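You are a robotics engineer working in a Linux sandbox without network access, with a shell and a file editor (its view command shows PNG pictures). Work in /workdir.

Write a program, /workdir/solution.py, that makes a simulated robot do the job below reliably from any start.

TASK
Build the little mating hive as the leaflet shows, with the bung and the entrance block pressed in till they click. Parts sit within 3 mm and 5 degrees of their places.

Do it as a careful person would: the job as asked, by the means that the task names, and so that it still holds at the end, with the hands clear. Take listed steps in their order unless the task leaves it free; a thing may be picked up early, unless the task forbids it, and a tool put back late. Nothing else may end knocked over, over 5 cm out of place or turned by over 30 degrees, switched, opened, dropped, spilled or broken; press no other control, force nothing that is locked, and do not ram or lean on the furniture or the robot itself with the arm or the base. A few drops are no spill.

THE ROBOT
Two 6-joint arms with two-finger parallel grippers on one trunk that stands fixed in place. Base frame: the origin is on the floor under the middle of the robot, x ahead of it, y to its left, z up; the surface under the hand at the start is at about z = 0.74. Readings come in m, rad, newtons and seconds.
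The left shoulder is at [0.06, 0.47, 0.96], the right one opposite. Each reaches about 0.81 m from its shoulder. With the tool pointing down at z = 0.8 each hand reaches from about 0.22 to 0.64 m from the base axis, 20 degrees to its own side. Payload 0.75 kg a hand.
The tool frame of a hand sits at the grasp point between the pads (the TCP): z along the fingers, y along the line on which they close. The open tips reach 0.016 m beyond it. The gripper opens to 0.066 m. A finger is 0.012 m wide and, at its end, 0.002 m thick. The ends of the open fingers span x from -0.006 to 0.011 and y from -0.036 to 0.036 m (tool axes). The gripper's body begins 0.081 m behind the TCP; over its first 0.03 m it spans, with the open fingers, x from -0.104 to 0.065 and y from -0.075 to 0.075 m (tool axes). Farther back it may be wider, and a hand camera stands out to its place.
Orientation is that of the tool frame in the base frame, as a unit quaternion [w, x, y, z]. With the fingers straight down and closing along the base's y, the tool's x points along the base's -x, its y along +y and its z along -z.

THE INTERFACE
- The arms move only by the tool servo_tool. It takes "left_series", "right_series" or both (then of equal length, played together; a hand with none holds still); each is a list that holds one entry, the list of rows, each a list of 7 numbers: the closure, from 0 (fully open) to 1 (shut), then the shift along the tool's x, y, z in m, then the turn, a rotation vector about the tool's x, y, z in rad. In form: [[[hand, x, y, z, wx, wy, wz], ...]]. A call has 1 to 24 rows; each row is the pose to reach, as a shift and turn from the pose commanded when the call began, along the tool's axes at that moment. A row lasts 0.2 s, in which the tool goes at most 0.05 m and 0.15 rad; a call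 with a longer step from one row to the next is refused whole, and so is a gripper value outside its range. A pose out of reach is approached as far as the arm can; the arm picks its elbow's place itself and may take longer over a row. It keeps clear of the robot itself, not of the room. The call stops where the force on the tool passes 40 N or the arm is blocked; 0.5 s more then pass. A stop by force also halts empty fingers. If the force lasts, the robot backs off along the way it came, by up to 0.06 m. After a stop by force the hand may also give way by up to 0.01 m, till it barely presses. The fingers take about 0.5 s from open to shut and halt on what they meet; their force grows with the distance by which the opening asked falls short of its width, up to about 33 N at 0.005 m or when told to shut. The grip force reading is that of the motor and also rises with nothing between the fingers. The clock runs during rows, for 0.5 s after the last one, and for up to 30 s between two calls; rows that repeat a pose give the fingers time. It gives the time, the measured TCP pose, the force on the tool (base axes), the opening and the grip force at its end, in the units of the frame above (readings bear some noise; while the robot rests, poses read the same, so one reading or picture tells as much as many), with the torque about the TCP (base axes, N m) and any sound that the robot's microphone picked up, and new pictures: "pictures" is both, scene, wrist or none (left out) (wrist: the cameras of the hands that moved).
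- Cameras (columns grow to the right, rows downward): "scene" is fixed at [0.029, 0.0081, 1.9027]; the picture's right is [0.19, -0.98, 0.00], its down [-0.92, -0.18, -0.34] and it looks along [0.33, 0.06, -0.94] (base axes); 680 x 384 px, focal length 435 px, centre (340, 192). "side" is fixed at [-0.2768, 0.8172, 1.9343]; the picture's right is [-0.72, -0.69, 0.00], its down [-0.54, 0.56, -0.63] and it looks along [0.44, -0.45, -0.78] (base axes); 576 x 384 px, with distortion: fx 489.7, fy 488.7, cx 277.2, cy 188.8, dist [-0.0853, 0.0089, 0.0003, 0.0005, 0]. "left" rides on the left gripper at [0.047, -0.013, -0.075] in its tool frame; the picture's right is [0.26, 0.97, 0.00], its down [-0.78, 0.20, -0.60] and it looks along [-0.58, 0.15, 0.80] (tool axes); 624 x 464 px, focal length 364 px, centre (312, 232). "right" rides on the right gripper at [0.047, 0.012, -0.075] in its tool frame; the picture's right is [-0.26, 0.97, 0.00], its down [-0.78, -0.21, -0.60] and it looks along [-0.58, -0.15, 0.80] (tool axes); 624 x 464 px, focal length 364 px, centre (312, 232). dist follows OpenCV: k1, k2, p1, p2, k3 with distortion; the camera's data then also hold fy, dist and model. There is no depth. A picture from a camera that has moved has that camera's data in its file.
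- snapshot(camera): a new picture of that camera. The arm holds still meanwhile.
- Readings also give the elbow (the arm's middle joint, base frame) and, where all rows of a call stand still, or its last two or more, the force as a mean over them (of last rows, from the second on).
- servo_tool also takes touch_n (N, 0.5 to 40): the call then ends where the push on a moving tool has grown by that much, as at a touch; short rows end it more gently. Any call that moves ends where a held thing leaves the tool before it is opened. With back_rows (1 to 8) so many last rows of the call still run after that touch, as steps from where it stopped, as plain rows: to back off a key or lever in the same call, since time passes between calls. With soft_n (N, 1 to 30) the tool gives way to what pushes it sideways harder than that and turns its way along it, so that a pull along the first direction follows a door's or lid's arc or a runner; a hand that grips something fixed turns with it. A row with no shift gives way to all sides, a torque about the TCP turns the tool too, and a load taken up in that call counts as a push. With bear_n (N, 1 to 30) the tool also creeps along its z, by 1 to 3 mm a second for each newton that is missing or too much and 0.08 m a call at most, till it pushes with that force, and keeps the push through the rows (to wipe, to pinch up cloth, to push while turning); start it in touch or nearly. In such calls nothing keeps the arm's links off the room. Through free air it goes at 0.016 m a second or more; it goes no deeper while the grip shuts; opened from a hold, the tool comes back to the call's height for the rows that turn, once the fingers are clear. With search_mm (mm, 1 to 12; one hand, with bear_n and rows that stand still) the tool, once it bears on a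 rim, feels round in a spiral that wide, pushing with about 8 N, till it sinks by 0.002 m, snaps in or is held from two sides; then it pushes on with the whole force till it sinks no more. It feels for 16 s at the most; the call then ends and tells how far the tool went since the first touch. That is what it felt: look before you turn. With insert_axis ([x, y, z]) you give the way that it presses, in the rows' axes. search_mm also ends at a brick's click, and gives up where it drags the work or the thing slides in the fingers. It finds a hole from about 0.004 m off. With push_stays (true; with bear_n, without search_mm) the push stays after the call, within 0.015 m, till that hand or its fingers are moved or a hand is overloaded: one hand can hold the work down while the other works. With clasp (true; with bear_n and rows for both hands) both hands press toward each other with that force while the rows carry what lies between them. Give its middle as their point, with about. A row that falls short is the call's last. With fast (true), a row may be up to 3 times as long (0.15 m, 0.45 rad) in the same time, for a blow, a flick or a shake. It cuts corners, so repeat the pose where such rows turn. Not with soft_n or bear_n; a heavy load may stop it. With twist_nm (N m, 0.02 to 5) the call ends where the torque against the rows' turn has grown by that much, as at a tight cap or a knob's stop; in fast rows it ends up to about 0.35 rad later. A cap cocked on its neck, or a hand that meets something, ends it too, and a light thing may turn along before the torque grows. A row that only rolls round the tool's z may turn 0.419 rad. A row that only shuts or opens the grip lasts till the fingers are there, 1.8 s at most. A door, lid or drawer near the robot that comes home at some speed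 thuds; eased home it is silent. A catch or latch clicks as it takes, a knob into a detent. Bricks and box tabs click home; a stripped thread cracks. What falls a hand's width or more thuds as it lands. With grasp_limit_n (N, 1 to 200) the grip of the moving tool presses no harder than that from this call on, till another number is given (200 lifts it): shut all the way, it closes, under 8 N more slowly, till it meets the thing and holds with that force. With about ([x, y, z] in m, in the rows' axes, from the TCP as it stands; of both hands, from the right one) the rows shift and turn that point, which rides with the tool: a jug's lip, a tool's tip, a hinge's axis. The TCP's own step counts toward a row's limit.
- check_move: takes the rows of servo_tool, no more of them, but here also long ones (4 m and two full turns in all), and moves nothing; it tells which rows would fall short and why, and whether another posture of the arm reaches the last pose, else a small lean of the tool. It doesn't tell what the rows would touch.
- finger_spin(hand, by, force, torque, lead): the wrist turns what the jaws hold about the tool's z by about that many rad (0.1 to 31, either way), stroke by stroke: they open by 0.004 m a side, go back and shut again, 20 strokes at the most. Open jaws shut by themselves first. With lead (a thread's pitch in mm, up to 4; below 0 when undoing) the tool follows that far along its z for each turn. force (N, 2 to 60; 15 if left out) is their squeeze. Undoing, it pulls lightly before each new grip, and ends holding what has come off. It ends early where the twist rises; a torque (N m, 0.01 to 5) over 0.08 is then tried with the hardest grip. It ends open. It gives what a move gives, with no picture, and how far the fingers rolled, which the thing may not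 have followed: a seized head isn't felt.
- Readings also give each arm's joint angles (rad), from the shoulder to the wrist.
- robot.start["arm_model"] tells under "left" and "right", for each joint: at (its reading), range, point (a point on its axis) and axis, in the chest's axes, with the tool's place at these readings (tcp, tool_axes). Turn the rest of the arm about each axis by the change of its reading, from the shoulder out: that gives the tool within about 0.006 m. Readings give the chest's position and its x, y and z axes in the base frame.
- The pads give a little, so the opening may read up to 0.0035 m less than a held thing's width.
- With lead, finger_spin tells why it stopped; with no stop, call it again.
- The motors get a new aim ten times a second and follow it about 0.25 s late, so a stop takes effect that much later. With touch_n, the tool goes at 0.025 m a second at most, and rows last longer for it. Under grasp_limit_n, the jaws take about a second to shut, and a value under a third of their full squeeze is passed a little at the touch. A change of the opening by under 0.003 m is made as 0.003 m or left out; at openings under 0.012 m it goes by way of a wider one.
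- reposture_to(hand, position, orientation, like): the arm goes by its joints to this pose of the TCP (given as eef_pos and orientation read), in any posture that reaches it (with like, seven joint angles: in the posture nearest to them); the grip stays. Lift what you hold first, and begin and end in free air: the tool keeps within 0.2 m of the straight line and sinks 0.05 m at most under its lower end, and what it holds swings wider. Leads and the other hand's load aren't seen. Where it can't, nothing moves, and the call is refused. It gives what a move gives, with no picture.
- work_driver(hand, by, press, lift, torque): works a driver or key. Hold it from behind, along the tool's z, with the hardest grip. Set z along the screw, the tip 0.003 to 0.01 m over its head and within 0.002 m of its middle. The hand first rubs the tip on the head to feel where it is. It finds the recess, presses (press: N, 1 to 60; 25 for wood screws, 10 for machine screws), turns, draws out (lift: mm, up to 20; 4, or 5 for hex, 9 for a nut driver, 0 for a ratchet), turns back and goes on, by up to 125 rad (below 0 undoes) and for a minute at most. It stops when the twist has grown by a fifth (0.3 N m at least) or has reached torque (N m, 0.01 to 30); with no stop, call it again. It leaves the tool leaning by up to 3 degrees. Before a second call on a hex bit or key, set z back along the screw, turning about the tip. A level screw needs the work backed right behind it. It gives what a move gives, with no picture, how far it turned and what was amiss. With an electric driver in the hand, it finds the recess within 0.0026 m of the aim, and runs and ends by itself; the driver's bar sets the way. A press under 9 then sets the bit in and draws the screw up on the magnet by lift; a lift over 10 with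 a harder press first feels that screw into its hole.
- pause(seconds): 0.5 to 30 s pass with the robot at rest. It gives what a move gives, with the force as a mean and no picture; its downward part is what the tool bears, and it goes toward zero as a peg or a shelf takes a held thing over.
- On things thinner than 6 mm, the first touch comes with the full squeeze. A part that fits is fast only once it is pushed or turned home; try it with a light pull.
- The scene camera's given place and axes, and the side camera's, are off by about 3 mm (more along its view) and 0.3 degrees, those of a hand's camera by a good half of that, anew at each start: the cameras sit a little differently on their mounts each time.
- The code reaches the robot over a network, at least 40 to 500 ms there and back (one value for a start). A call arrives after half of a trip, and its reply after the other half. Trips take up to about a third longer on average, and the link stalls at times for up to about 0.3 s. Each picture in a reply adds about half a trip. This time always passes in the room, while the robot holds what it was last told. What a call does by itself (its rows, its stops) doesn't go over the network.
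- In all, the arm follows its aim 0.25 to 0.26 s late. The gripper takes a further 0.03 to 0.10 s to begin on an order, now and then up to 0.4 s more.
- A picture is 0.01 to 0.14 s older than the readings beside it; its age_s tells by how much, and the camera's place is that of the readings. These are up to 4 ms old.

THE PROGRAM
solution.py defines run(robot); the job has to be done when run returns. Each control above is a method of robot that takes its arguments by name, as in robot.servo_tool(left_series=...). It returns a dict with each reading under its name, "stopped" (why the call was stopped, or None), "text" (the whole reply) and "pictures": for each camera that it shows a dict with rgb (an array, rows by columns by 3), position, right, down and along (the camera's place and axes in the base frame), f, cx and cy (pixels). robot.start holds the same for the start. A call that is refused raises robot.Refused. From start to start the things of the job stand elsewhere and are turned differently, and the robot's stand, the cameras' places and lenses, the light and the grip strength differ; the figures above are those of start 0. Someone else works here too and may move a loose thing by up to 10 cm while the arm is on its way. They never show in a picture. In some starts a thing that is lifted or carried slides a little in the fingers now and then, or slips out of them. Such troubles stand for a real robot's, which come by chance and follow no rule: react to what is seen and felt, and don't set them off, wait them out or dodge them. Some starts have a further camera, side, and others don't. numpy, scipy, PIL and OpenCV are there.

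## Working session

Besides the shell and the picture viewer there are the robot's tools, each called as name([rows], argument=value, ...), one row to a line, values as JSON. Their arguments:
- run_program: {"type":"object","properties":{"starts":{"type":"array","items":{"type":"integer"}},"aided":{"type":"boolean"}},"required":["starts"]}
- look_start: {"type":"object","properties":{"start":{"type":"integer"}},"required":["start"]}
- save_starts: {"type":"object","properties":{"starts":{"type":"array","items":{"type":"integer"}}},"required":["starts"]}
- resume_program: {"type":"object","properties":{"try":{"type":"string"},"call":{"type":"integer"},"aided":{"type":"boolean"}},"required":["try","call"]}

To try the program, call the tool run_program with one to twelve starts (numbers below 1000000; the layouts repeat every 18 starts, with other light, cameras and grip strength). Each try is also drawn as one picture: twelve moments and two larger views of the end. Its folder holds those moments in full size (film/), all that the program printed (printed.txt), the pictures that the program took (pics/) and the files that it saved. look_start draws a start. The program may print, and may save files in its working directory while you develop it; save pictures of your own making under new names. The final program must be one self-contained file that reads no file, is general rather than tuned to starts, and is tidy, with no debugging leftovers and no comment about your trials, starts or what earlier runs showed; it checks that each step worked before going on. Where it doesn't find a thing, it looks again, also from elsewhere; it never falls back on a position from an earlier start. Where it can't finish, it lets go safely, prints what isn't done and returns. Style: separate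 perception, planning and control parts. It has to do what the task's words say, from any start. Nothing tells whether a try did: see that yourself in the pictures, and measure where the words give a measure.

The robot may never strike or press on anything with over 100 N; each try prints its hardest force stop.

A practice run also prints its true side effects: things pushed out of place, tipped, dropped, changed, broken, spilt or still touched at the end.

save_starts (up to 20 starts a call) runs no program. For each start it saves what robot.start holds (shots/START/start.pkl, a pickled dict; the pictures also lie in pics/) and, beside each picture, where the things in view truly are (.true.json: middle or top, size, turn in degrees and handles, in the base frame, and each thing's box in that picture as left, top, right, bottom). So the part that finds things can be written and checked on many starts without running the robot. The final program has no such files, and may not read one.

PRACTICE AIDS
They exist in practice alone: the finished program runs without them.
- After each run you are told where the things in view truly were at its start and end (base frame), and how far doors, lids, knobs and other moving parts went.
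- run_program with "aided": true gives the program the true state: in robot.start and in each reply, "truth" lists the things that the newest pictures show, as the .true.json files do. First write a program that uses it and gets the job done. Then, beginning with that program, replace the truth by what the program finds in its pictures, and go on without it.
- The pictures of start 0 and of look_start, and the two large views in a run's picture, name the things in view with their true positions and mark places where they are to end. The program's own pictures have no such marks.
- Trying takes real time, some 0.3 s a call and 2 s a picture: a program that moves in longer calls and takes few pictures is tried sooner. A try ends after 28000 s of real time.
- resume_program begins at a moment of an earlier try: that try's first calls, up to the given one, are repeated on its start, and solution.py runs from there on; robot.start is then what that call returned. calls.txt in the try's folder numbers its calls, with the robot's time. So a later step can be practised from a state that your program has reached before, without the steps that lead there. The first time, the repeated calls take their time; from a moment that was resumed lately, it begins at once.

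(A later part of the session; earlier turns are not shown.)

run_program(starts=[69,70,71,72,73,74,75,76,77,78])

```text
start 69: the program ran to its end; ended at 501 s after 171 calls; force stops 0; side effects: none; picture: runs/051_start69/film.png
truly, at the start (base frame, m): hive floor middle [0.513, 0.021, 0.81], turned -33.0 degrees; blue back wall middle [0.552, 0.325, 0.798], turned -102.0 degrees; white end wall middle [0.461, 0.414, 0.798], turned -102.0 degrees; white end wall middle [0.432, 0.281, 0.798], turned -102.0 degrees; yellow front wall middle [0.505, 0.335, 0.798], turned -102.0 degrees; green feeder middle [0.293, -0.132, 0.788], turned -19.0 degrees; white queen excluder middle [0.341, -0.443, 0.801], turned -77.0 degrees; small comb frame middle [0.297, -0.26, 0.805], turned -77.0 degrees; small comb frame middle [0.308, -0.306, 0.805], turned -77.0 degrees; small comb frame middle [0.319, -0.351, 0.805], turned -77.0 degrees; small comb frame middle [0.33, -0.397, 0.805], turned -77.0 degrees; crown board middle [0.315, 0.333, 0.751], turned -85.0 degrees; red hive roof middle [0.615, -0.307, 0.763], turned -82.0 degrees; red entrance block middle [0.293, 0.154, 0.748], turned -71.0 degrees; feed hole bung middle [0.283, 0.053, 0.751], turned 174.0 degrees; comb holder middle [0.319, -0.351, 0.788], turned -77.0 degrees
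truly, at the end (base frame, m): hive floor middle [0.445, 0.066, 0.81], turned -32.0 degrees; blue back wall middle [0.552, 0.325, 0.798], turned -102.0 degrees; white end wall middle [0.461, 0.414, 0.798], turned -102.0 degrees; white end wall middle [0.432, 0.281, 0.798], turned -102.0 degrees; yellow front wall middle [0.505, 0.335, 0.798], turned -102.0 degrees; green feeder middle [0.605, 0.169, 0.788], turned -63.0 degrees; white queen excluder middle [0.341, -0.443, 0.801], turned -77.0 degrees; small comb frame middle [0.297, -0.26, 0.805], turned -77.0 degrees; small comb frame middle [0.308, -0.306, 0.805], turned -77.0 degrees; small comb frame middle [0.319, -0.351, 0.805], turned -77.0 degrees; small comb frame middle [0.33, -0.397, 0.805], turned -77.0 degrees; crown board middle [0.315, 0.333, 0.751], turned -85.0 degrees; red hive roof middle [0.615, -0.307, 0.763], turned -82.0 degrees; red entrance block middle [0.293, 0.154, 0.748], turned -71.0 degrees; feed hole bung middle [0.283, 0.053, 0.751], turned 174.0 degrees; comb holder middle [0.319, -0.351, 0.788], turned -77.0 degrees
the feeder was not where it had been.
no free place for the block.
no free place for the block.
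no free place for the block.
no free place for the block.
no free place for the block.
no free place for the block.
no free place for the block.
Stopping: it has been tried often enough.
Not done: back wall, left wall, right wall, front wall, block, feeder, excluder, frame 1, frame 2, frame 3, frame 4, crown, bung, roof.

start 70: the program ran to its end; ended at 1298 s after 870 calls; force stops 0; side effects: none; picture: runs/051_start70/film.png
truly, at the start (base frame, m): hive floor middle [0.524, 0.05, 0.81], turned -172.0 degrees; blue back wall middle [0.635, 0.332, 0.798], turned -90.0 degrees; white end wall middle [0.527, 0.4, 0.798], turned -90.0 degrees; white end wall middle [0.527, 0.264, 0.798], turned -90.0 degrees; yellow front wall middle [0.587, 0.332, 0.798], turned -90.0 degrees; green feeder middle [0.349, -0.155, 0.788], turned -92.0 degrees; white queen excluder middle [0.322, -0.416, 0.801], turned -81.0 degrees; small comb frame middle [0.294, -0.23, 0.805], turned -81.0 degrees; small comb frame middle [0.301, -0.276, 0.805], turned -81.0 degrees; small comb frame middle [0.308, -0.323, 0.805], turned -81.0 degrees; small comb frame middle [0.315, -0.369, 0.805], turned -81.0 degrees; crown board middle [0.368, 0.327, 0.751], turned -66.0 degrees; red hive roof middle [0.567, -0.334, 0.763], turned 14.0 degrees; red entrance block middle [0.303, 0.114, 0.748], turned -98.0 degrees; feed hole bung middle [0.348, 0.009, 0.751], turned -104.0 degrees; comb holder middle [0.308, -0.323, 0.788], turned -81.0 degrees
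truly, at the end (base frame, m): hive floor middle [0.343, 0.089, 0.81], turned 179.0 degrees; blue back wall middle [0.342, 0.018, 0.806], turned 179.0 degrees; white end wall middle [0.449, 0.072, 0.806], turned -91.0 degrees; white end wall middle [0.236, 0.075, 0.806], turned -91.0 degrees; yellow front wall middle [0.343, 0.129, 0.806], turned 179.0 degrees; green feeder middle [0.267, 0.074, 0.804], turned 180.0 degrees; white queen excluder middle [0.295, 0.073, 0.805], turned 179.0 degrees; small comb frame middle [0.322, 0.073, 0.809], turned -1.0 degrees; small comb frame middle [0.355, 0.073, 0.809], turned 180.0 degrees; small comb frame middle [0.388, 0.072, 0.809], turned 180.0 degrees; small comb frame middle [0.42, 0.072, 0.809], turned 179.0 degrees; crown board middle [0.343, 0.074, 0.867], turned 179.0 degrees; red hive roof middle [0.343, 0.074, 0.885], turned 179.0 degrees; red entrance block middle [0.343, 0.141, 0.764], turned 179.0 degrees; feed hole bung middle [0.265, 0.075, 0.868], turned 90.0 degrees; comb holder middle [0.31, -0.318, 0.788], turned -83.0 degrees
The hive is built.

start 71: the program ran to its end; ended at 1508 s after 852 calls; force stops 0; side effects: none; picture: runs/051_start71/film.png
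truly, at the start (base frame, m): hive floor middle [0.482, 0.053, 0.81], turned 77.0 degrees; blue back wall middle [0.609, 0.364, 0.798], turned -78.0 degrees; white end wall middle [0.489, 0.408, 0.798], turned -78.0 degrees; white end wall middle [0.517, 0.275, 0.798], turned -78.0 degrees; yellow front wall middle [0.562, 0.354, 0.798], turned -78.0 degrees; green feeder middle [0.298, -0.11, 0.788], turned -26.0 degrees; white queen excluder middle [0.297, -0.391, 0.801], turned -89.0 degrees; small comb frame middle [0.293, -0.203, 0.805], turned -89.0 degrees; small comb frame middle [0.294, -0.25, 0.805], turned -89.0 degrees; small comb frame middle [0.295, -0.297, 0.805], turned -89.0 degrees; small comb frame middle [0.296, -0.344, 0.805], turned -89.0 degrees; crown board middle [0.329, 0.439, 0.751], turned -70.0 degrees; red hive roof middle [0.522, -0.398, 0.763], turned 104.0 degrees; red entrance block middle [0.325, 0.206, 0.748], turned -99.0 degrees; feed hole bung middle [0.29, 0.073, 0.751], turned 150.0 degrees; comb holder middle [0.295, -0.297, 0.788], turned -89.0 degrees
truly, at the end (base frame, m): hive floor middle [0.356, 0.146, 0.81], turned 174.0 degrees; blue back wall middle [0.348, 0.076, 0.806], turned 174.0 degrees; white end wall middle [0.461, 0.121, 0.806], turned -96.0 degrees; white end wall middle [0.249, 0.142, 0.806], turned -96.0 degrees; yellow front wall middle [0.36, 0.186, 0.806], turned 174.0 degrees; green feeder middle [0.277, 0.14, 0.804], turned 175.0 degrees; white queen excluder middle [0.307, 0.135, 0.805], turned 174.0 degrees; small comb frame middle [0.333, 0.134, 0.809], turned 174.0 degrees; small comb frame middle [0.366, 0.129, 0.809], turned -6.0 degrees; small comb frame middle [0.399, 0.127, 0.809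], turned 174.0 degrees; small comb frame middle [0.432, 0.122, 0.809], turned 174.0 degrees; crown board middle [0.354, 0.132, 0.867], turned 174.0 degrees; red hive roof middle [0.355, 0.132, 0.885], turned -6.0 degrees; red entrance block middle [0.361, 0.198, 0.764], turned 174.0 degrees; feed hole bung middle [0.276, 0.14, 0.868], turned -135.0 degrees; comb holder middle [0.297, -0.291, 0.788], turned -90.0 degrees
The hive is built.

start 72: the program ran to its end; ended at 1310 s after 833 calls; force stops 0; side effects: none; picture: runs/051_start72/film.png
truly, at the start (base frame, m): hive floor middle [0.555, 0.15, 0.81], turned -141.0 degrees; blue back wall middle [0.607, 0.489, 0.798], turned -89.0 degrees; white end wall middle [0.497, 0.554, 0.798], turned -89.0 degrees; white end wall middle [0.501, 0.418, 0.798], turned -89.0 degrees; yellow front wall middle [0.559, 0.488, 0.798], turned -89.0 degrees; green feeder middle [0.326, 0.023, 0.788], turned 17.0 degrees; white queen excluder middle [0.35, -0.269, 0.801], turned -86.0 degrees; small comb frame middle [0.336, -0.081, 0.805], turned -86.0 degrees; small comb frame middle [0.339, -0.128, 0.805], turned -86.0 degrees; small comb frame middle [0.343, -0.175, 0.805], turned -86.0 degrees; small comb frame middle [0.346, -0.222, 0.805], turned -86.0 degrees; crown board middle [0.376, 0.511, 0.751], turned 82.0 degrees; red hive roof middle [0.628, -0.236, 0.763], turned -98.0 degrees; red entrance block middle [0.299, 0.298, 0.748], turned -77.0 degrees; feed hole bung middle [0.347, 0.189, 0.751], turned -40.0 degrees; comb holder middle [0.343, -0.175, 0.788], turned -86.0 degrees
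truly, at the end (base frame, m): hive floor middle [0.399, 0.198, 0.81], turned -162.0 degrees; blue back wall middle [0.421, 0.131, 0.806], turned -162.0 degrees; white end wall middle [0.505, 0.217, 0.806], turned -72.0 degrees; white end wall middle [0.303, 0.15, 0.806], turned -71.0 degrees; yellow front wall middle [0.386, 0.236, 0.806], turned -162.0 degrees; green feeder middle [0.33, 0.159, 0.804], turned 18.0 degrees; white queen excluder middle [0.359, 0.168, 0.805], turned 18.0 degrees; small comb frame middle [0.383, 0.177, 0.809], turned -162.0 degrees; small comb frame middle [0.415, 0.187, 0.809], turned 18.0 degrees; small comb frame middle [0.447, 0.197, 0.809], turned 18.0 degrees; small comb frame middle [0.478, 0.208, 0.809], turned 18.0 degrees; crown board middle [0.404, 0.184, 0.867], turned -161.0 degrees; red hive roof middle [0.404, 0.184, 0.885], turned 18.0 degrees; red entrance block middle [0.382, 0.248, 0.764], turned -162.0 degrees; feed hole bung middle [0.33, 0.159, 0.867], turned -43.0 degrees
the block has moved.
The hive is built.

start 73: the program ran to its end; ended at 355 s after 135 calls; force stops 0; side effects: none; picture: runs/051_start73/film.png
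truly, at the start (base frame, m): hive floor middle [0.479, 0.13, 0.81], turned -115.0 degrees; blue back wall middle [0.591, 0.481, 0.798], turned -84.0 degrees; white end wall middle [0.476, 0.537, 0.798], turned -84.0 degrees; white end wall middle [0.491, 0.402, 0.798], turned -84.0 degrees; yellow front wall middle [0.543, 0.476, 0.798], turned -84.0 degrees; green feeder middle [0.29, 0.137, 0.788], turned -26.0 degrees; white queen excluder middle [0.252, -0.309, 0.801], turned -96.0 degrees; small comb frame middle [0.272, -0.122, 0.805], turned -96.0 degrees; small comb frame middle [0.267, -0.169, 0.805], turned -96.0 degrees; small comb frame middle [0.262, -0.216, 0.805], turned -96.0 degrees; small comb frame middle [0.257, -0.263, 0.805], turned -96.0 degrees; crown board middle [0.306, 0.462, 0.751], turned -74.0 degrees; red hive roof middle [0.494, -0.193, 0.763], turned 177.0 degrees; red entrance block middle [0.219, 0.242, 0.748], turned -69.0 degrees; feed hole bung middle [0.296, 0.255, 0.751], turned 28.0 degrees; comb holder middle [0.262, -0.216, 0.788], turned -96.0 degrees
truly, at the end (base frame, m): hive floor middle [0.479, 0.13, 0.81], turned -115.0 degrees; blue back wall middle [0.591, 0.481, 0.798], turned -84.0 degrees; white end wall middle [0.476, 0.537, 0.798], turned -84.0 degrees; white end wall middle [0.491, 0.402, 0.798], turned -84.0 degrees; yellow front wall middle [0.543, 0.476, 0.798], turned -84.0 degrees; green feeder middle [0.219, 0.097, 0.788], turned 179.0 degrees; white queen excluder middle [0.252, -0.309, 0.801], turned -96.0 degrees; small comb frame middle [0.272, -0.122, 0.805], turned -96.0 degrees; small comb frame middle [0.267, -0.169, 0.805], turned -96.0 degrees; small comb frame middle [0.262, -0.216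, 0.805], turned -96.0 degrees; small comb frame middle [0.257, -0.263, 0.805], turned -96.0 degrees; crown board middle [0.306, 0.462, 0.751], turned -74.0 degrees; red hive roof middle [0.494, -0.193, 0.763], turned 177.0 degrees; red entrance block middle [0.219, 0.242, 0.748], turned -69.0 degrees; feed hole bung middle [0.296, 0.255, 0.751], turned 28.0 degrees
no free place for the block.
no free place for the block.
no free place for the block.
no free place for the block.
no free place for the block.
no free place for the block.
no free place for the block.
no free place for the block.
Stopping: it has been tried often enough.
Not done: back wall, left wall, right wall, front wall, block, feeder, excluder, frame 1, frame 2, frame 3, frame 4, crown, bung, roof.

start 74: the program ran to its end; ended at 1344 s after 857 calls; force stops 0; side effects: none; picture: runs/051_start74/film.png
truly, at the start (base frame, m): hive floor middle [0.571, 0.095, 0.81], turned -100.0 degrees; blue back wall middle [0.621, 0.446, 0.798], turned -83.0 degrees; white end wall middle [0.505, 0.5, 0.798], turned -83.0 degrees; white end wall middle [0.523, 0.365, 0.798], turned -83.0 degrees; yellow front wall middle [0.573, 0.44, 0.798], turned -83.0 degrees; green feeder middle [0.357, 0.05, 0.788], turned 7.0 degrees; white queen excluder middle [0.346, -0.271, 0.801], turned -94.0 degrees; small comb frame middle [0.358, -0.083, 0.805], turned -94.0 degrees; small comb frame middle [0.355, -0.13, 0.805], turned -94.0 degrees; small comb frame middle [0.352, -0.177, 0.805], turned -94.0 degrees; small comb frame middle [0.349, -0.224, 0.805], turned -94.0 degrees; crown board middle [0.389, 0.488, 0.751], turned -89.0 degrees; red hive roof middle [0.594, -0.253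, 0.763], turned 76.0 degrees; red entrance block middle [0.416, 0.308, 0.748], turned -90.0 degrees; feed hole bung middle [0.512, 0.272, 0.751], turned -98.0 degrees; comb holder middle [0.352, -0.177, 0.788], turned -94.0 degrees
truly, at the end (base frame, m): hive floor middle [0.414, 0.189, 0.81], turned -167.0 degrees; blue back wall middle [0.43, 0.12, 0.806], turned -167.0 degrees; white end wall middle [0.522, 0.198, 0.806], turned -77.0 degrees; white end wall middle [0.314, 0.15, 0.806], turned -77.0 degrees; yellow front wall middle [0.405, 0.228, 0.806], turned -167.0 degrees; green feeder middle [0.341, 0.158, 0.804], turned -167.0 degrees; white queen excluder middle [0.372, 0.164, 0.805], turned 13.0 degrees; small comb frame middle [0.397, 0.17, 0.809], turned 13.0 degrees; small comb frame middle [0.429, 0.176, 0.809], turned 13.0 degrees; small comb frame middle [0.461, 0.184, 0.809], turned 13.0 degrees; small comb frame middle [0.494, 0.191, 0.809], turned 13.0 degrees; crown board middle [0.418, 0.175, 0.867], turned -167.0 degrees; red hive roof middle [0.418, 0.174, 0.885], turned -167.0 degrees; red entrance block middle [0.403, 0.24, 0.764], turned -167.0 degrees; feed hole bung middle [0.342, 0.158, 0.868], turned -164.0 degrees
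The hive is built.

start 75: the program ran to its end; ended at 1645 s after 864 calls; force stops 0; side effects: none; picture: runs/051_start75/film.png
truly, at the start (base frame, m): hive floor middle [0.539, 0.174, 0.81], turned -94.0 degrees; blue back wall middle [0.667, 0.486, 0.798], turned -95.0 degrees; white end wall middle [0.566, 0.564, 0.798], turned -95.0 degrees; white end wall middle [0.553, 0.428, 0.798], turned -95.0 degrees; yellow front wall middle [0.619, 0.49, 0.798], turned -95.0 degrees; green feeder middle [0.359, 0.157, 0.788], turned 62.0 degrees; white queen excluder middle [0.376, -0.232, 0.801], turned -96.0 degrees; small comb frame middle [0.396, -0.045, 0.805], turned -96.0 degrees; small comb frame middle [0.391, -0.092, 0.805], turned -96.0 degrees; small comb frame middle [0.386, -0.139, 0.805], turned -96.0 degrees; small comb frame middle [0.381, -0.186, 0.805], turned -96.0 degrees; crown board middle [0.381, 0.481, 0.751], turned -109.0 degrees; red hive roof middle [0.603, -0.111, 0.763], turned 92.0 degrees; red entrance block middle [0.301, 0.237, 0.748], turned -78.0 degrees; feed hole bung middle [0.385, 0.296, 0.751], turned 75.0 degrees; comb holder middle [0.386, -0.139, 0.788], turned -96.0 degrees
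truly, at the end (base frame, m): hive floor middle [0.406, 0.225, 0.81], turned -178.0 degrees; blue back wall middle [0.409, 0.154, 0.806], turned -178.0 degrees; white end wall middle [0.513, 0.215, 0.806], turned 92.0 degrees; white end wall middle [0.301, 0.205, 0.806], turned -88.0 degrees; yellow front wall middle [0.405, 0.265, 0.806], turned -178.0 degrees; green feeder middle [0.33, 0.206, 0.804], turned -177.0 degrees; white queen excluder middle [0.359, 0.208, 0.805], turned -178.0 degrees; small comb frame middle [0.386, 0.209, 0.809], turned -178.0 degrees; small comb frame middle [0.419, 0.211, 0.809], turned -177.0 degrees; small comb frame middle [0.452, 0.211, 0.809], turned 3.0 degrees; small comb frame middle [0.485, 0.213, 0.809], turned 3.0 degrees; crown board middle [0.407, 0.211, 0.867], turned -178.0 degrees; red hive roof middle [0.408, 0.209, 0.885], turned -178.0 degrees; red entrance block middle [0.404, 0.277, 0.764], turned -178.0 degrees; feed hole bung middle [0.329, 0.207, 0.868], turned 146.0 degrees
The hive is built.

start 76: the program ran to its end; ended at 1542 s after 907 calls; force stops 0; side effects: none; picture: runs/051_start76/film.png
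truly, at the start (base frame, m): hive floor middle [0.612, 0.131, 0.81], turned -96.0 degrees; blue back wall middle [0.706, 0.491, 0.798], turned -80.0 degrees; white end wall middle [0.588, 0.539, 0.798], turned -80.0 degrees; white end wall middle [0.611, 0.405, 0.798], turned -80.0 degrees; yellow front wall middle [0.659, 0.483, 0.798], turned -80.0 degrees; green feeder middle [0.386, 0.105, 0.788], turned 132.0 degrees; white queen excluder middle [0.419, -0.275, 0.801], turned -88.0 degrees; small comb frame middle [0.412, -0.087, 0.805], turned -88.0 degrees; small comb frame middle [0.414, -0.134, 0.805], turned -88.0 degrees; small comb frame middle [0.415, -0.181, 0.805], turned -88.0 degrees; small comb frame middle [0.417, -0.228, 0.805], turned -88.0 degrees; crown board middle [0.436, 0.517, 0.751], turned -82.0 degrees; red hive roof middle [0.631, -0.173, 0.763], turned -180.0 degrees; red entrance block middle [0.417, 0.219, 0.748], turned -101.0 degrees; feed hole bung middle [0.629, 0.305, 0.751], turned 168.0 degrees; comb holder middle [0.415, -0.181, 0.788], turned -88.0 degrees
truly, at the end (base frame, m): hive floor middle [0.445, 0.215, 0.81], turned -179.0 degrees; blue back wall middle [0.447, 0.145, 0.806], turned -179.0 degrees; white end wall middle [0.551, 0.204, 0.806], turned -88.0 degrees; white end wall middle [0.339, 0.198, 0.806], turned -89.0 degrees; yellow front wall middle [0.444, 0.256, 0.806], turned -179.0 degrees; green feeder middle [0.367, 0.198, 0.804], turned 2.0 degrees; white queen excluder middle [0.399, 0.199, 0.805], turned -178.0 degrees; small comb frame middle [0.425, 0.2, 0.809], turned -178.0 degrees; small comb frame middle [0.458, 0.2, 0.809], turned 1.0 degrees; small comb frame middle [0.491, 0.2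, 0.809], turned 1.0 degrees; small comb frame middle [0.523, 0.203, 0.809], turned 1.0 degrees; crown board middle [0.446, 0.201, 0.867], turned -179.0 degrees; red hive roof middle [0.446, 0.2, 0.885], turned 1.0 degrees; red entrance block middle [0.444, 0.268, 0.764], turned -179.0 degrees; feed hole bung middle [0.368, 0.199, 0.867], turned 3.0 degrees
The hive is built.

start 77: the program ran to its end; ended at 1431 s after 817 calls; force stops 0; side effects: none; picture: runs/051_start77/film.png
truly, at the start (base frame, m): hive floor middle [0.56, 0.027, 0.81], turned -105.0 degrees; blue back wall middle [0.691, 0.353, 0.798], turned -95.0 degrees; white end wall middle [0.59, 0.431, 0.798], turned -95.0 degrees; white end wall middle [0.577, 0.296, 0.798], turned -95.0 degrees; yellow front wall middle [0.644, 0.358, 0.798], turned -95.0 degrees; green feeder middle [0.353, -0.067, 0.788], turned -70.0 degrees; white queen excluder middle [0.4, -0.416, 0.801], turned -88.0 degrees; small comb frame middle [0.395, -0.228, 0.805], turned -88.0 degrees; small comb frame middle [0.396, -0.275, 0.805], turned -88.0 degrees; small comb frame middle [0.397, -0.322, 0.805], turned -88.0 degrees; small comb frame middle [0.399, -0.369, 0.805], turned -88.0 degrees; crown board middle [0.414, 0.328, 0.751], turned 74.0 degrees; red hive roof middle [0.648, -0.336, 0.763], turned -4.0 degrees; red entrance block middle [0.368, 0.121, 0.748], turned -66.0 degrees; feed hole bung middle [0.323, 0.006, 0.751], turned 77.0 degrees; comb holder middle [0.397, -0.322, 0.788], turned -88.0 degrees
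truly, at the end (base frame, m): hive floor middle [0.408, 0.181, 0.81], turned -159.0 degrees; blue back wall middle [0.434, 0.115, 0.806], turned -159.0 degrees; white end wall middle [0.514, 0.205, 0.806], turned 111.0 degrees; white end wall middle [0.314, 0.13, 0.806], turned 111.0 degrees; yellow front wall middle [0.395, 0.218, 0.806], turned -159.0 degrees; green feeder middle [0.341, 0.139, 0.804], turned -159.0 degrees; white queen excluder middle [0.371, 0.15, 0.805], turned -159.0 degrees; small comb frame middle [0.395, 0.158, 0.809], turned 21.0 degrees; small comb frame middle [0.426, 0.17, 0.809], turned 21.0 degrees; small comb frame middle [0.456, 0.182, 0.809], turned -160.0 degrees; small comb frame middle [0.487, 0.194, 0.809], turned -159.0 degrees; crown board middle [0.414, 0.167, 0.867], turned -159.0 degrees; red hive roof middle [0.414, 0.166, 0.885], turned -159.0 degrees; red entrance block middle [0.39, 0.231, 0.764], turned -159.0 degrees; feed hole bung middle [0.34, 0.139, 0.867], turned -55.0 degrees; comb holder middle [0.396, -0.322, 0.788], turned -88.0 degrees
The hive is built.

start 78: the program ran to its end; ended at 1738 s after 1011 calls; force stops 0; side effects: none; picture: runs/051_start78/film.png
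truly, at the start (base frame, m): hive floor middle [0.58, 0.114, 0.81], turned 5.0 degrees; blue back wall middle [0.628, 0.427, 0.798], turned -93.0 degrees; white end wall middle [0.523, 0.5, 0.798], turned -93.0 degrees; white end wall middle [0.517, 0.364, 0.798], turned -93.0 degrees; yellow front wall middle [0.58, 0.429, 0.798], turned -93.0 degrees; green feeder middle [0.354, -0.011, 0.788], turned 65.0 degrees; white queen excluder middle [0.358, -0.34, 0.801], turned -97.0 degrees; small comb frame middle [0.38, -0.154, 0.805], turned -97.0 degrees; small comb frame middle [0.375, -0.2, 0.805], turned -97.0 degrees; small comb frame middle [0.369, -0.247, 0.805], turned -97.0 degrees; small comb frame middle [0.364, -0.294, 0.805], turned -97.0 degrees; crown board middle [0.365, 0.463, 0.751], turned -102.0 degrees; red hive roof middle [0.601, -0.139, 0.763], turned 2.0 degrees; red entrance block middle [0.379, 0.105, 0.748], turned -102.0 degrees; feed hole bung middle [0.362, 0.178, 0.751], turned 124.0 degrees; comb holder middle [0.369, -0.247, 0.788], turned -97.0 degrees
truly, at the end (base frame, m): hive floor middle [0.393, 0.206, 0.81], turned 178.0 degrees; blue back wall middle [0.39, 0.136, 0.806], turned 178.0 degrees; white end wall middle [0.499, 0.187, 0.806], turned -92.0 degrees; white end wall middle [0.286, 0.195, 0.806], turned -92.0 degrees; yellow front wall middle [0.395, 0.246, 0.806], turned 178.0 degrees; green feeder middle [0.314, 0.194, 0.804], turned 177.0 degrees; white queen excluder middle [0.346, 0.192, 0.805], turned 178.0 degrees; small comb frame middle [0.372, 0.193, 0.809], turned 178.0 degrees; small comb frame middle [0.405, 0.191, 0.809], turned 178.0 degrees; small comb frame middle [0.438, 0.189, 0.809],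 turned -2.0 degrees; small comb frame middle [0.471, 0.188, 0.809], turned -2.0 degrees; crown board middle [0.392, 0.192, 0.867], turned 178.0 degrees; red hive roof middle [0.393, 0.192, 0.885], turned 178.0 degrees; red entrance block middle [0.395, 0.258, 0.764], turned 178.0 degrees; feed hole bung middle [0.314, 0.196, 0.868], turned -141.0 degrees
the block has moved.
the feeder is not in its place.
The hive is built.
```

```bash
cd /workdir; dev/sm.sh 51 69; dev/sm.sh 51 73; sed -n '/^class Floorplan/,/^def plan_view/p' dev/src/45_plans.py
```

```text
== 051_start69 offers 0 FAILs 5
48 150s TROUBLE in park_part the feeder was not where it had been
83 231s TROUBLE in park_part no free place for the block
103 292s TROUBLE in park_part no free place for the block
107 302s TROUBLE in park_part no free place for the block
125 357s TROUBLE in park_part no free place for the block
129 367s TROUBLE in park_part no free place for the block
147 422s TROUBLE in park_part no free place for the block
151 433s TROUBLE in park_part no free place for the block
171 501s END cpu 80 ['back wall', 'left wall', 'right wall', 'front wall', 'block', 'feeder', 'excluder', 'frame 1', 'frame 2', 'frame 3', 'frame 4', 'crown', 'bung', 'roof']
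== 051_start73 offers 0 FAILs 0
44 107s TROUBLE in park_part no free place for the block
49 122s TROUBLE in park_part no free place for the block
67 172s TROUBLE in park_part no free place for the block
71 183s TROUBLE in park_part no free place for the block
89 230s TROUBLE in park_part no free place for the block
93 240s TROUBLE in park_part no free place for the block
111 286s TROUBLE in park_part no free place for the block
115 296s TROUBLE in park_part no free place for the block
135 355s END cpu 79 ['back wall', 'left wall', 'right wall', 'front wall', 'block', 'feeder', 'excluder', 'frame 1', 'frame 2', 'frame 3', 'frame 4', 'crown', 'bung', 'roof']
class Floorplan:
    """The floor's cheapest way over the table to a station where the left arm can fit every part."""

    XS, YS = np.arange(0.32, 0.68, 0.02), np.arange(-0.06, 0.38, 0.02)
    YAWS = np.radians(np.arange(-180, 180, 15))
    MOVABLE = {'crown': 0.9, 'feeder': 0.3, 'block': 0.3, 'bung': 0.3}
    BASE = SHAPES['floor'].bulk[:2]
    PORCH = np.array([[(-0.07, 0.07), (-0.205, 0.17), (0, 0)]])

    def __init__(self, world):
        self.world = world
        self.poses = on_table(*np.meshgrid(self.XS, self.YS, self.YAWS, indexing='ij'))
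        away = np.linalg.norm(self.poses[..., :2, 3] - world.hands['left'].kin.shoulder[:2], axis=-1)
        near = (away > 0.39) & (away < 0.55)
        self.work = np.full(near.shape, np.inf)
        self.work[near] = np.concatenate([self.work_cost(some) for some in np.array_split(self.poses[near], 24)])

    def movable(self):
        return [self.world[name] for name in self.MOVABLE if self.world[name] in self.world.lying()]

    def work_cost(self, floors):
        world = self.world
        names = ('back wall', 'left wall', 'right wall', 'front wall', 'block', 'feeder')
        cost = sum(fitting_costs(world.hands['left'].kin, world[name], floors).min(-1) for name in names)
        bracing = effort(world.hands['right'].kin, floors[..., None, :, :] @ BRACES) + BRACE_COSTS
        return np.minimum(cost + bracing.min(-1), 50)

    def crowding(self, floors):
        """What passing through a pose costs, and what staying there does."""
        world = self.world
        base, porch = footprint(self.BASE, 0.03), footprint(self.PORCH, 0.036)
        fixed = [(world.pose(thing), thing.shape.bulk) for thing in world.lying()
                 if thing.name not in ('floor', *self.MOVABLE)]
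        fixed = GapMap(fixed + [(np.eye(4), np.array([ROBOT_BOXES[0]] + world.keep_out))])
        gap = fixed.gap(floors, base)
        outside = np.maximum(world.front_edge + 0.005 - apply(floors, base)[..., 0].min(-1), 0)
        passing = 0.15 * (np.maximum(0.027 - gap, 0) / 0.015) ** 3 + (outside / 0.04) ** 2
        gap = np.minimum(gap, fixed.gap(floors, porch) + 0.005)
        staying = 0.3 * (np.maximum(0.032 - gap, 0) / 0.015) ** 3 + (outside / 0.025) ** 2
        for thing in self.movable():
            in_way = GapMap([(world.pose(thing), thing.shape.bulk)]).gap(floors, base) < 0.018
            passing = passing + self.MOVABLE[thing.name] / 6 * in_way
            staying = staying + self.MOVABLE[thing.name] * in_way
        return passing, staying

    def plan(self):
        """The poses from here to the station, and how much going there gains over staying."""
        here = self.world.pose(self.world['floor'])
        passing, staying = self.crowding(self.poses)
        value = self.work + staying
        moves = [m for m in itertools.product((-1, 0, 1), repeat=3) if any(m)]
        choice = np.full(value.shape, -1)
        for _ in range(30):
            ahead = np.pad(np.pad(value + passing, [(1, 1), (1, 1), (0, 0)], constant_values=np.inf),
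                           [(0, 0), (0, 0), (1, 1)], 'wrap')
            for number, move in enumerate(moves):
                cost = np.roll(ahead, np.negative(move), (0, 1, 2))[1:-1, 1:-1, 1:-1]
                cost = cost + 0.03 * np.linalg.norm(np.multiply(move, [1, 1, 2]))
                choice[cost < value] = number
                value = np.minimum(value, cost)
        cell = np.array([np.abs(self.XS - here[0, 3]).argmin(), np.abs(self.YS - here[1, 3]).argmin(),
                         np.abs(wrap(self.YAWS - yaw_of(here))).argmin()])
        way = []
        while choice[tuple(cell)] >= 0:
            cell = (cell + moves[choice[tuple(cell)]]) % value.shape
            way.append(self.poses[tuple(cell)])
        way = np.array(way or [self.poses[tuple(cell)]])
        return way, float(self.work_cost(here) + self.crowding(here)[1] - value[tuple(cell)])

    @classmethod
    def swept(cls, way, thing):
        """The ground that a thing has to leave to the floor, and to the hand that fits the block."""
        tall = thing.shape.bounds[2, 1] > 0.05
        return GapMap([(at, cls.BASE) for at in way] + [(way[-1], cls.PORCH)] * int(tall))


def plan_stroke(world, way):
    """The grip on a post that draws the floor farthest along its way, and the poses it goes through."""
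    floor, hand, grips = world['floor'], world.hands['left'], GRIPS['floor']
    here = world.pose(floor)
    turned = np.abs(np.cumsum(wrap(np.diff(yaw_of(np.r_[here[None], way])))))
    poses = np.r_[here[None], way[:max(np.searchsorted(np.maximum.accumulate(turned), 1.15), 1)]]
    tools = poses @ grips.tools[:, None]
    cost = np.maximum.accumulate(effort(hand.kin, tools, 0.04), axis=1)[:, 1:]
    pull = (poses[1:, :2, 3] - here[:2, 3]) @ (tools[:, 0, :2, 3] - here[:2, 3]).T
    cost = cost + grips.costs[:, None] - 0.5 * np.arange(len(poses) - 1) - 30 * pull.T
    room = hand_room(world, hand, floor)
    for k, last in cheapest(cost):
        if room.tool_clearance(tools[k, :last + 2]).min() > 0.012:
            return grips.tools[k], poses[1:last + 2]
    raise Trouble('no post of the floor can be reached')


def free_places(world, thing, alike=1):
    """The poses on the table where there is room for a part, and what setting it there costs."""
    x, y, yaw = np.meshgrid(np.arange(0.22, 0.62, 0.02), np.arange(-0.3, 0.72, 0.02),
                            np.radians(np.arange(0, 360 / alike, 30)))
    poses = on_table(x, y, yaw).reshape(-1, 4, 4) @ shift(z=-thing.shape.bounds[2, 0])
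    points = footprint(thing.shape.bulk, 0.04)
    gap = GapMap([(world.pose(other), other.shape.bulk)
                  for other in world.lying() if other is not thing]).gap(poses, points)
    cost = 0.4 * tightness(gap, 0.018, 0.05) + np.linalg.norm(poses[:, :2, 3] - world.pose(thing)[:2, 3], axis=1)
    xs, ys, _ = apply(poses, points).T
    keep = np.isfinite(cost) & (xs.min(0) > world.front_edge + 0.015) & (ys.max(0) < world.left_edge - 0.02)
    return poses[keep], cost[keep]


def plan_setting_down(world, thing):
    """The nearest free place on the table for a part that is in a hand."""
    hand, (poses, cost) = thing.parent, free_places(world, thing)
    tools, room = poses @ world.relative(hand, thing), Room(world, hand)
    for k, in cheapest(cost + effort(hand.kin, tools, 0.035), 300):
        if room.tool_clearance(shift(z=0.02) @ tools[k]) > 0.012:
            return poses[k]
    raise Trouble(f'no free place for the {thing.name}')


def plan_parking(world, thing, way):
    """Plans to set a part down off the floor's way, where the left hand can take it as it needs to.

    If the left hand can't reach the part now, the right sets it where it can.
    Returns the hand, the grip's number, the tool's pose in the part's frame, and the part's new pose.
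    """
    grips, left = GRIPS[thing.kind], world.hands['left']
    hand, (picking, tools) = left, picking_costs(world, left, thing)
    if picking.min() > 3:
        other = picking_costs(world, world.other(left), thing)
        if other[0].min() < picking.min():
            hand, (picking, tools) = world.other(left), other
    poses, cost = free_places(world, thing, ALIKE.get(thing.kind, 1))
    unfit = np.inf if hand is left else 4
    gap = Floorplan.swept(way, thing).gap(poses, footprint(thing.shape.bulk, 0.04))
    cost += np.minimum(0.5 * tightness(gap, 0.025, 0.05), unfit)
    poses, cost = poses[np.isfinite(cost)], cost[np.isfinite(cost)]
    fitting = fitting_costs(left.kin, thing, way[-1])
    later = effort(left.kin, poses[:, None] @ grips.tools, 0.03)
    downs = effort(hand.kin, poses[:, None] @ grips.tools, 0.03) + grips.costs + picking
    spare = unfit + 3 * later.min(1)
    later += fitting - fitting.min()
    now, then = hand_room(world, hand, thing), hand_room(world, left, thing, way[-1])
    order = np.argsort(cost + downs.min(1) + np.minimum(later.min(1), spare))
    for some in np.array_split(order, len(order) // 150 + 1):
        down, up = downs[some].argmin(1), later[some].argmin(1)
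        raised = shift(z=0.015) @ poses[some]
        total = later[some, up] + tightness(then.tool_clearance(raised @ grips.tools[up]), 0.01, 0.016)
        total = np.minimum(np.where(total < 2, total, np.inf), spare[some]) + cost[some] + downs[some, down]
        total += tightness(now.tool_clearance(raised @ grips.tools[down]), 0.01, 0.016)
        for k, in cheapest(total, 1):
            return hand, down[k], tools[down[k]], poses[some[k]]
    raise Trouble(f'no free place for the {thing.name}')


def is_in_way(world, thing, way, margin):
    return Floorplan.swept(way, thing).gap(world.pose(thing), footprint(thing.shape.bulk)) < margin


def is_awkward(world, thing, station):
    """Whether a part is where the left hand can't well take it as its place asks."""
    left = world.hands['left']
    fitting = fitting_costs(left.kin, thing, station)
    picking = picking_costs(world, left, thing, station if thing.parent is None else None)[0]
    return not (picking + fitting).min() < fitting.min() + 3


def plan_retreat(room, tool):
    """The way out for a hand: back along its fingers, or more upward if something is behind it."""
    def merit(share):
        gaps = room.tool_clearance(shift(*np.outer(way(share), [0.2, 0.4, 0.7, 1])) @ tool)
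        return np.minimum(gaps[gaps > -1], 0.015).min(initial=0.015) - 0.004 * share

    def way(share):
        return 0.05 * (share * np.array([0, 0, 1]) - (1 - share) * tool[:3, 2])

    return way(max((0, 0.5, 1), key=merit))


def plan_rise(world, hand, height):
    """How much of some height a hand can rise before it closes in on the other arm."""
    rises = np.append(np.arange(0, height, 0.005), height)
    gaps = Room(world, hand, world.known()).tool_clearance(shift(z=rises) @ world.pose(hand))
    closing = (gaps[1:] < 0.015) & (np.diff(gaps) < -0.0005)
    return rises[np.argmax(np.r_[closing, True])]


def plan_view(hand, room, points, distance, height, beside, avoid, opening, face=None):
```

View /workdir/runs/051_start73/film.png

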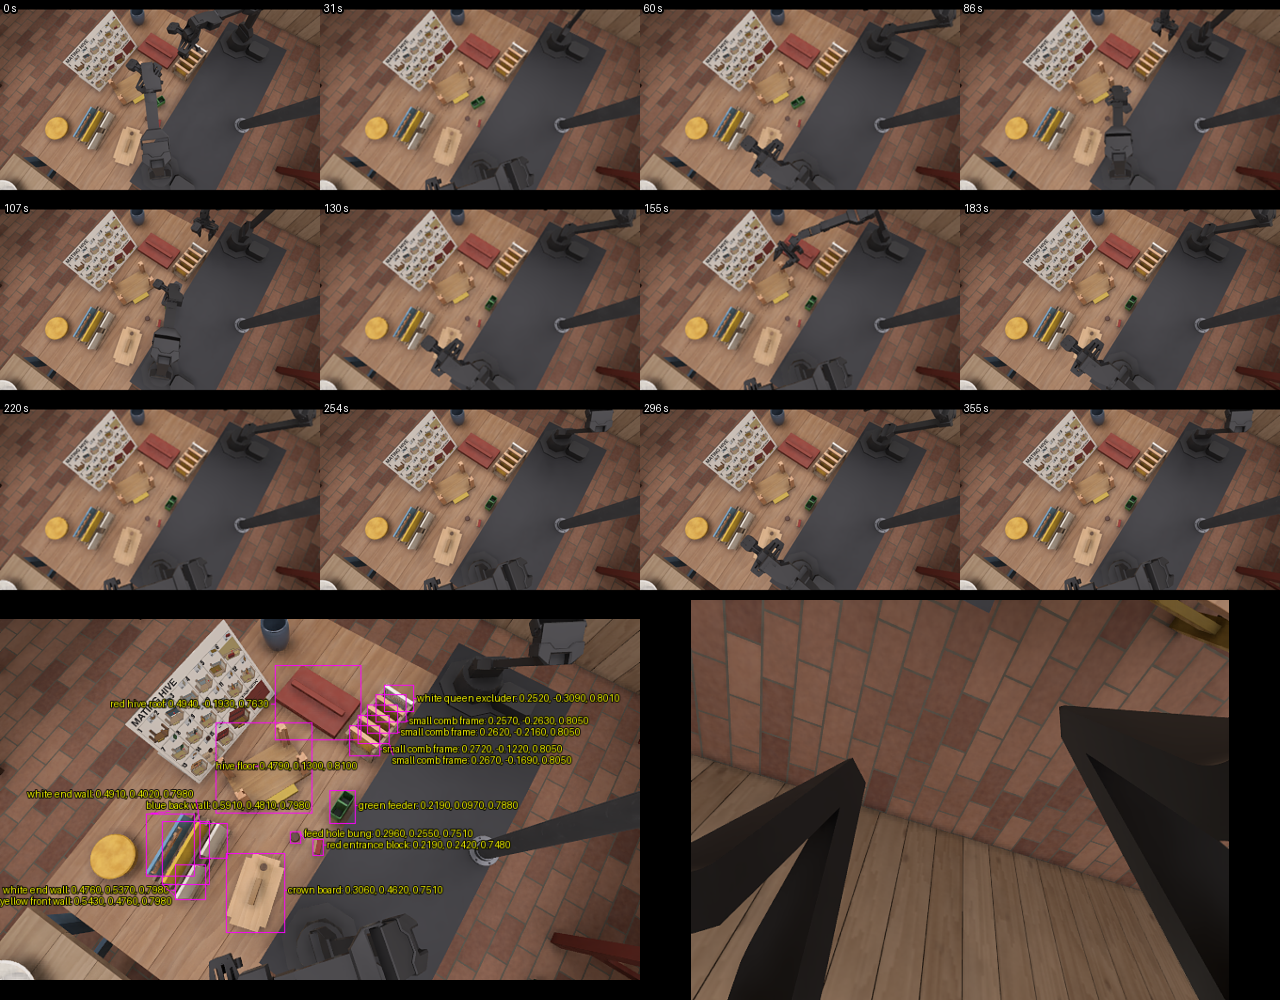

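```bash
cd /workdir; cat dev/lib.py; ls runs/051_start73/*.pkl runs/051_start69/*.pkl; dev/lg.sh 51 73 20 50 | cut -c1-200 | head -50; sed -n '/^def effort/,/^class Floorplan/p' dev/src/45_plans.py
```

```text
from viz import *
import sys,zlib,io
def loads(f):
    u = pickle.Unpickler(io.BytesIO(zlib.decompress(open(f,'rb').read()))); u.persistent_load = lambda k: None if k in('robot','plan') else SHAPES[k]; return u.load()
def rawpic(r,n):
    calls=[l.split() for l in open(r+'/calls.txt')]
    snaps=[int(c[0]) for c in calls if 'snapshot' in c]
    fs=[f for f in sorted(glob.glob(r+'/pics/*.png'),key=lambda f:int(os.path.basename(f).split('_')[0])) if not os.path.basename(f).startswith('000')]
    return fs[len(fs)-len(snaps)+snaps.index(n)] if len(fs)>=len(snaps) else fs[snaps.index(n)-len(snaps)]
import re
def camof(r,n): return re.search(r'_(left|right|scene)\.png',rawpic(r,n)).group(1)
def at_call(w,r,n):
    """sets the hands as they were at picture n and returns the picture"""
    rec=[c for c in pickle.load(open(r+'/rec.pkl','rb')) if c['n']<n and 'left_q' in c][-1]
    for h in w.hands.values(): h.q=rec[h.name+'_q'];h.opening=rec[h.name+'_width']
    h=w.hands.get(camof(r,n))
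    if h: w.age(h)
    return Picture(load(rawpic(r,n)),h)
def world_at(r,n): 
    w=loads(r+'/%s.pkl'%n); return w[1].world if isinstance(w,tuple) else w
def upgrade(w):
    for t in w.things.values():
        for k, v in vars(Thing(t.name, t.kind, t.states)).items(): vars(t).setdefault(k, v)
    for h in w.hands.values():
        for k, v in vars(Hand(h.name,h.offset,h.drift,h.mount)).items(): vars(h).setdefault(k, v)
    return w
runs/051_start69/ck0023.pkl
runs/051_start69/ck0048.pkl
runs/051_start69/ck0052.pkl
runs/051_start69/ck0083.pkl
runs/051_start69/ck0102.pkl
runs/051_start69/ck0103.pkl
runs/051_start69/ck0106.pkl
runs/051_start69/ck0107.pkl
runs/051_start69/ck0124.pkl
runs/051_start69/ck0125.pkl
runs/051_start69/ck0128.pkl
runs/051_start69/ck0129.pkl
runs/051_start69/ck0146.pkl
runs/051_start69/ck0147.pkl
runs/051_start69/ck0150.pkl
runs/051_start69/ck0151.pkl
runs/051_start69/ck0171.pkl
runs/051_start69/rec.pkl
runs/051_start69/w0010.pkl
runs/051_start69/w0018.pkl
runs/051_start69/w0035.pkl
runs/051_start69/w0038.pkl
runs/051_start69/w0040.pkl
runs/051_start73/ck0022.pkl
runs/051_start73/ck0044.pkl
runs/051_start73/ck0048.pkl
runs/051_start73/ck0049.pkl
runs/051_start73/ck0066.pkl
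runs/051_start73/ck0067.pkl
runs/051_start73/ck0070.pkl
runs/051_start73/ck0071.pkl
runs/051_start73/ck0088.pkl
runs/051_start73/ck0089.pkl
runs/051_start73/ck0092.pkl
runs/051_start73/ck0093.pkl
runs/051_start73/ck0110.pkl
runs/051_start73/ck0111.pkl
runs/051_start73/ck0114.pkl
runs/051_start73/ck0115.pkl
runs/051_start73/ck0135.pkl
runs/051_start73/rec.pkl
22 fit holder [22] 0.89 chi 15/24 ho0.89x109 ex0.97x72 fr0.90x71 fr0.91x41 fr0.85x39 fr0.83x35 
22 s-fit holder [22] 0.89 chi 0/24 ho0.88x109 ex0.97x72 fr0.88x71 fr0.91x41 fr0.85x39 fr0.83x35 =134
22 s-fit holder [22] 0.83 chi 37/24 ho0.88x104 ex0.82x31 fr0.85x38 fr0.91x41 fr0.92x65 fr0.67x114 =118
22 CHECKPOINT floor
22 bring_floor
23 glance floor 0.58 ~12/1, rack 0.55 ~4/2, holder 0.65 ~11/-1, block 0.70 ~3/0, feeder 0.64 ~0/0, bung 0.73 ~7/67, roof 0.82 ~0/0
23 park_part feeder
23 sight feeder left
25 fit feeder [25] 0.96 chi 11/6 fe0.96x69 
25 pick left feeder
28 fit feeder [28] 0.99 chi 8/6 fe0.99x95 
31 close err [-0.1 0.7 -0.4 -5.9 -1.3 1.9] lean 0 pad [ 0. 0. 84.] q [ 97 37 186 1 91 -262] width 5.0
34 fit feeder [34] 0.95 chi 0/6 fe0.95x99 
34 set_down left feeder
38 fit feeder [38] 0.98 chi 0/5 fe0.98x82 
44 glance floor 0.56 ~11/-1, rack 0.55 ~0/0, holder 0.65 ~11/-1, crown 0.53 ~0/0, bung 0.75 ~7/-23, roof 0.82 ~0/0
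44 park_part block
44 TROUBLE in park_part no free place for the block
44 CHECKPOINT recover
44 recover
48 CHECKPOINT floor
48 bring_floor
49 glance floor 0.58 ~11/1, rack 0.55 ~3/0, holder 0.63 ~11/-1, block 0.71 ~3/0, feeder 0.69 ~12/-180, bung 0.75 ~0/30, roof 0.82 ~0/0
49 park_part block
49 TROUBLE in park_part no free place for the block
49 CHECKPOINT recover
49 recover
def effort(kin, tools, rise=0.0):
    """The worse of the strains at a tool pose and some way above it."""
    cost = strain(kin.inverse(tools))
    return np.maximum(cost, strain(kin.inverse(shift(z=rise) @ tools))) if rise else cost


def crowding_gaps(name, tools):
    """For tool poses in a part's frame, the gap at its place to the parts that go in before it."""
    step, gaps = list(PLACES).index(name), []
    for _, kind, place in [(None, 'floor', np.eye(4))] + LEAFLET[:step]:
        loose = kind == 'feeder'
        boxes = gripper_boxes(GRIPS[KINDS[name]].width + (0.008 if loose else 0.002))
        points = np.r_[skin(boxes, 0.015), skin(boxes[np.r_[0:3, 6:9]], 0.004)]
        points = apply(inverse(place) @ PLACES[name] @ tools, points)
        gaps.append(box_distance(points, SHAPES[kind].bulk).min(-1) - 0.003 * loose)
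    return np.min(gaps, axis=0)


@functools.cache
def crowding_costs(name):
    """What each grip on a part costs at its place."""
    grips = GRIPS[KINDS[name]]
    return grips.costs + 0.5 * tightness(crowding_gaps(name, grips.tools), 0.0005, 0.004)


def is_cramped(world, thing):
    """Whether a part sits so askew in the fingers that they would meet the hive before it is home."""
    return crowding_gaps(thing.name, world.relative(thing.parent, thing)) < -0.002


def fitting_costs(kin, thing, floors):
    """For each pose of the floor and each grip, what it costs to fit a part."""
    tools = places_of(thing)[:, None] @ GRIPS[thing.kind].tools
    cost = effort(kin, floors[..., None, None, :, :] @ tools, GATES[thing.kind][0] + 0.02)
    return cost.min(-2) + crowding_costs(thing.name)


def picking_costs(world, hand, thing, station=None):
    """For each grip, what it costs to lift a part from where it is, and the tool's pose in its frame.

    Where the arm falls short, the tool may be tipped; the part then swings into line as it is lifted.
    """
    grips, at = GRIPS[thing.kind], world.pose(thing)
    tilts = np.radians([0, -6, 6, -12, 12, -17, 17, -22, 22])
    depth = thing.shape.bounds[2, 1] - (grips.tools[0] @ PAD)[2, 3]
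    raised = grips.width / 2 * np.abs(np.sin(tilts)) * (thing.parent is not world['rack'])
    tools = (shift(z=raised) @ grips.tools[:, None] @ PAD
             @ turn(0, tilts) @ shift(y=-depth / 2 * np.sin(tilts)) @ inverse(PAD))
    cost = effort(hand.kin, at @ tools, 0.03) + (tilts / np.radians(12)) ** 2 + 0.4 * (tilts != 0)
    tools = tools[np.arange(len(tools)), cost.argmin(1)]
    gaps = hand_room(world, hand, thing, station).tool_clearance(at @ tools)
    return cost.min(1) + 0.3 * tightness(gaps, 0.0005, 0.005), tools


def hand_room(world, hand, thing, station=None):
    """The room for an open hand that takes a thing or lets it go, with the hive at its station if given."""
    skip = [thing] + [world['floor']] * (station is not None)
    room = Room(world, hand, skip, GRIPS[thing.kind].opening, held=[], other_arm=False)
    if station is not None:
        room.obstacles.append((inverse(station), SHAPES['floor'].bounds[None]))
    return room


def cheapest(costs, limit=60):
    """The indices of the lowest finite costs, in their order."""
    order = np.argsort(costs, axis=None)[:limit]
    return [np.unravel_index(k, costs.shape) for k in order if np.isfinite(costs.flat[k])]


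def meeting_poses(thing):
    """The upright poses between the arms in which a part may change hands."""
    x, y, yaw = np.meshgrid([0.3, 0.36, 0.42], [-0.12, -0.04, 0.04], np.radians(np.arange(0, 360, 15)))
    return (shift(x, y, 0.92 - thing.shape.bounds[2, 0]) @ turn(2, yaw)).reshape(-1, 4, 4)


def passing_costs(world, thing):
    """For each of the right hand's grips, what it costs to pass a part on to the left and to fit it."""
    left, right = (world.hands[name] for name in HANDS)
    grips = GRIPS[thing.kind]
    tools = meeting_poses(thing) @ grips.tools[:, None]
    taking = effort(left.kin, tools, 0.04) + fitting_costs(left.kin, thing, world.pose(world['floor']))[:, None]
    return (effort(right.kin, tools, 0.04)[:, None] + grips.pair_costs[..., None] + taking).min((1, 2))


def footprint(boxes, step=0.024):
    """Points spread over the ground that some boxes cover."""
    flat = np.array(boxes)
    flat[:, 2] = 0
    return np.unique(skin(flat, step), axis=0)


class GapMap:
    """The distance over the table to the nearest of some boxes, given as (pose, boxes)."""

    CELL, ORIGIN, SIZE = 0.004, np.array([0.0, -0.6]), (250, 370)

    def __init__(self, obstacles):
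        free = np.ones(self.SIZE, 'u1')
        for at, boxes in obstacles:
            for xs, ys, _ in boxes:
                corners = apply(at, np.c_[xs[[0, 0, 1, 1]], ys[[0, 1, 1, 0]], np.zeros(4)])
                cv2.fillConvexPoly(free, self.cells(corners)[:, ::-1].copy(), 0)
        self.gaps = self.CELL * (cv2.distanceTransform(free, cv2.DIST_L2, 5)
                                 - cv2.distanceTransform(1 - free, cv2.DIST_L2, 5))

    def cells(self, points):
        return np.round((points[..., :2] - self.ORIGIN) / self.CELL).astype('i4')

    def gap(self, poses, points):
        """The least distance of some points, for each pose of their frame."""
        cells = np.clip(self.cells(apply(poses, points)), 0, np.subtract(self.SIZE, 1))
        return self.gaps[cells[..., 0], cells[..., 1]].min(-1)


class Floorplan:
```

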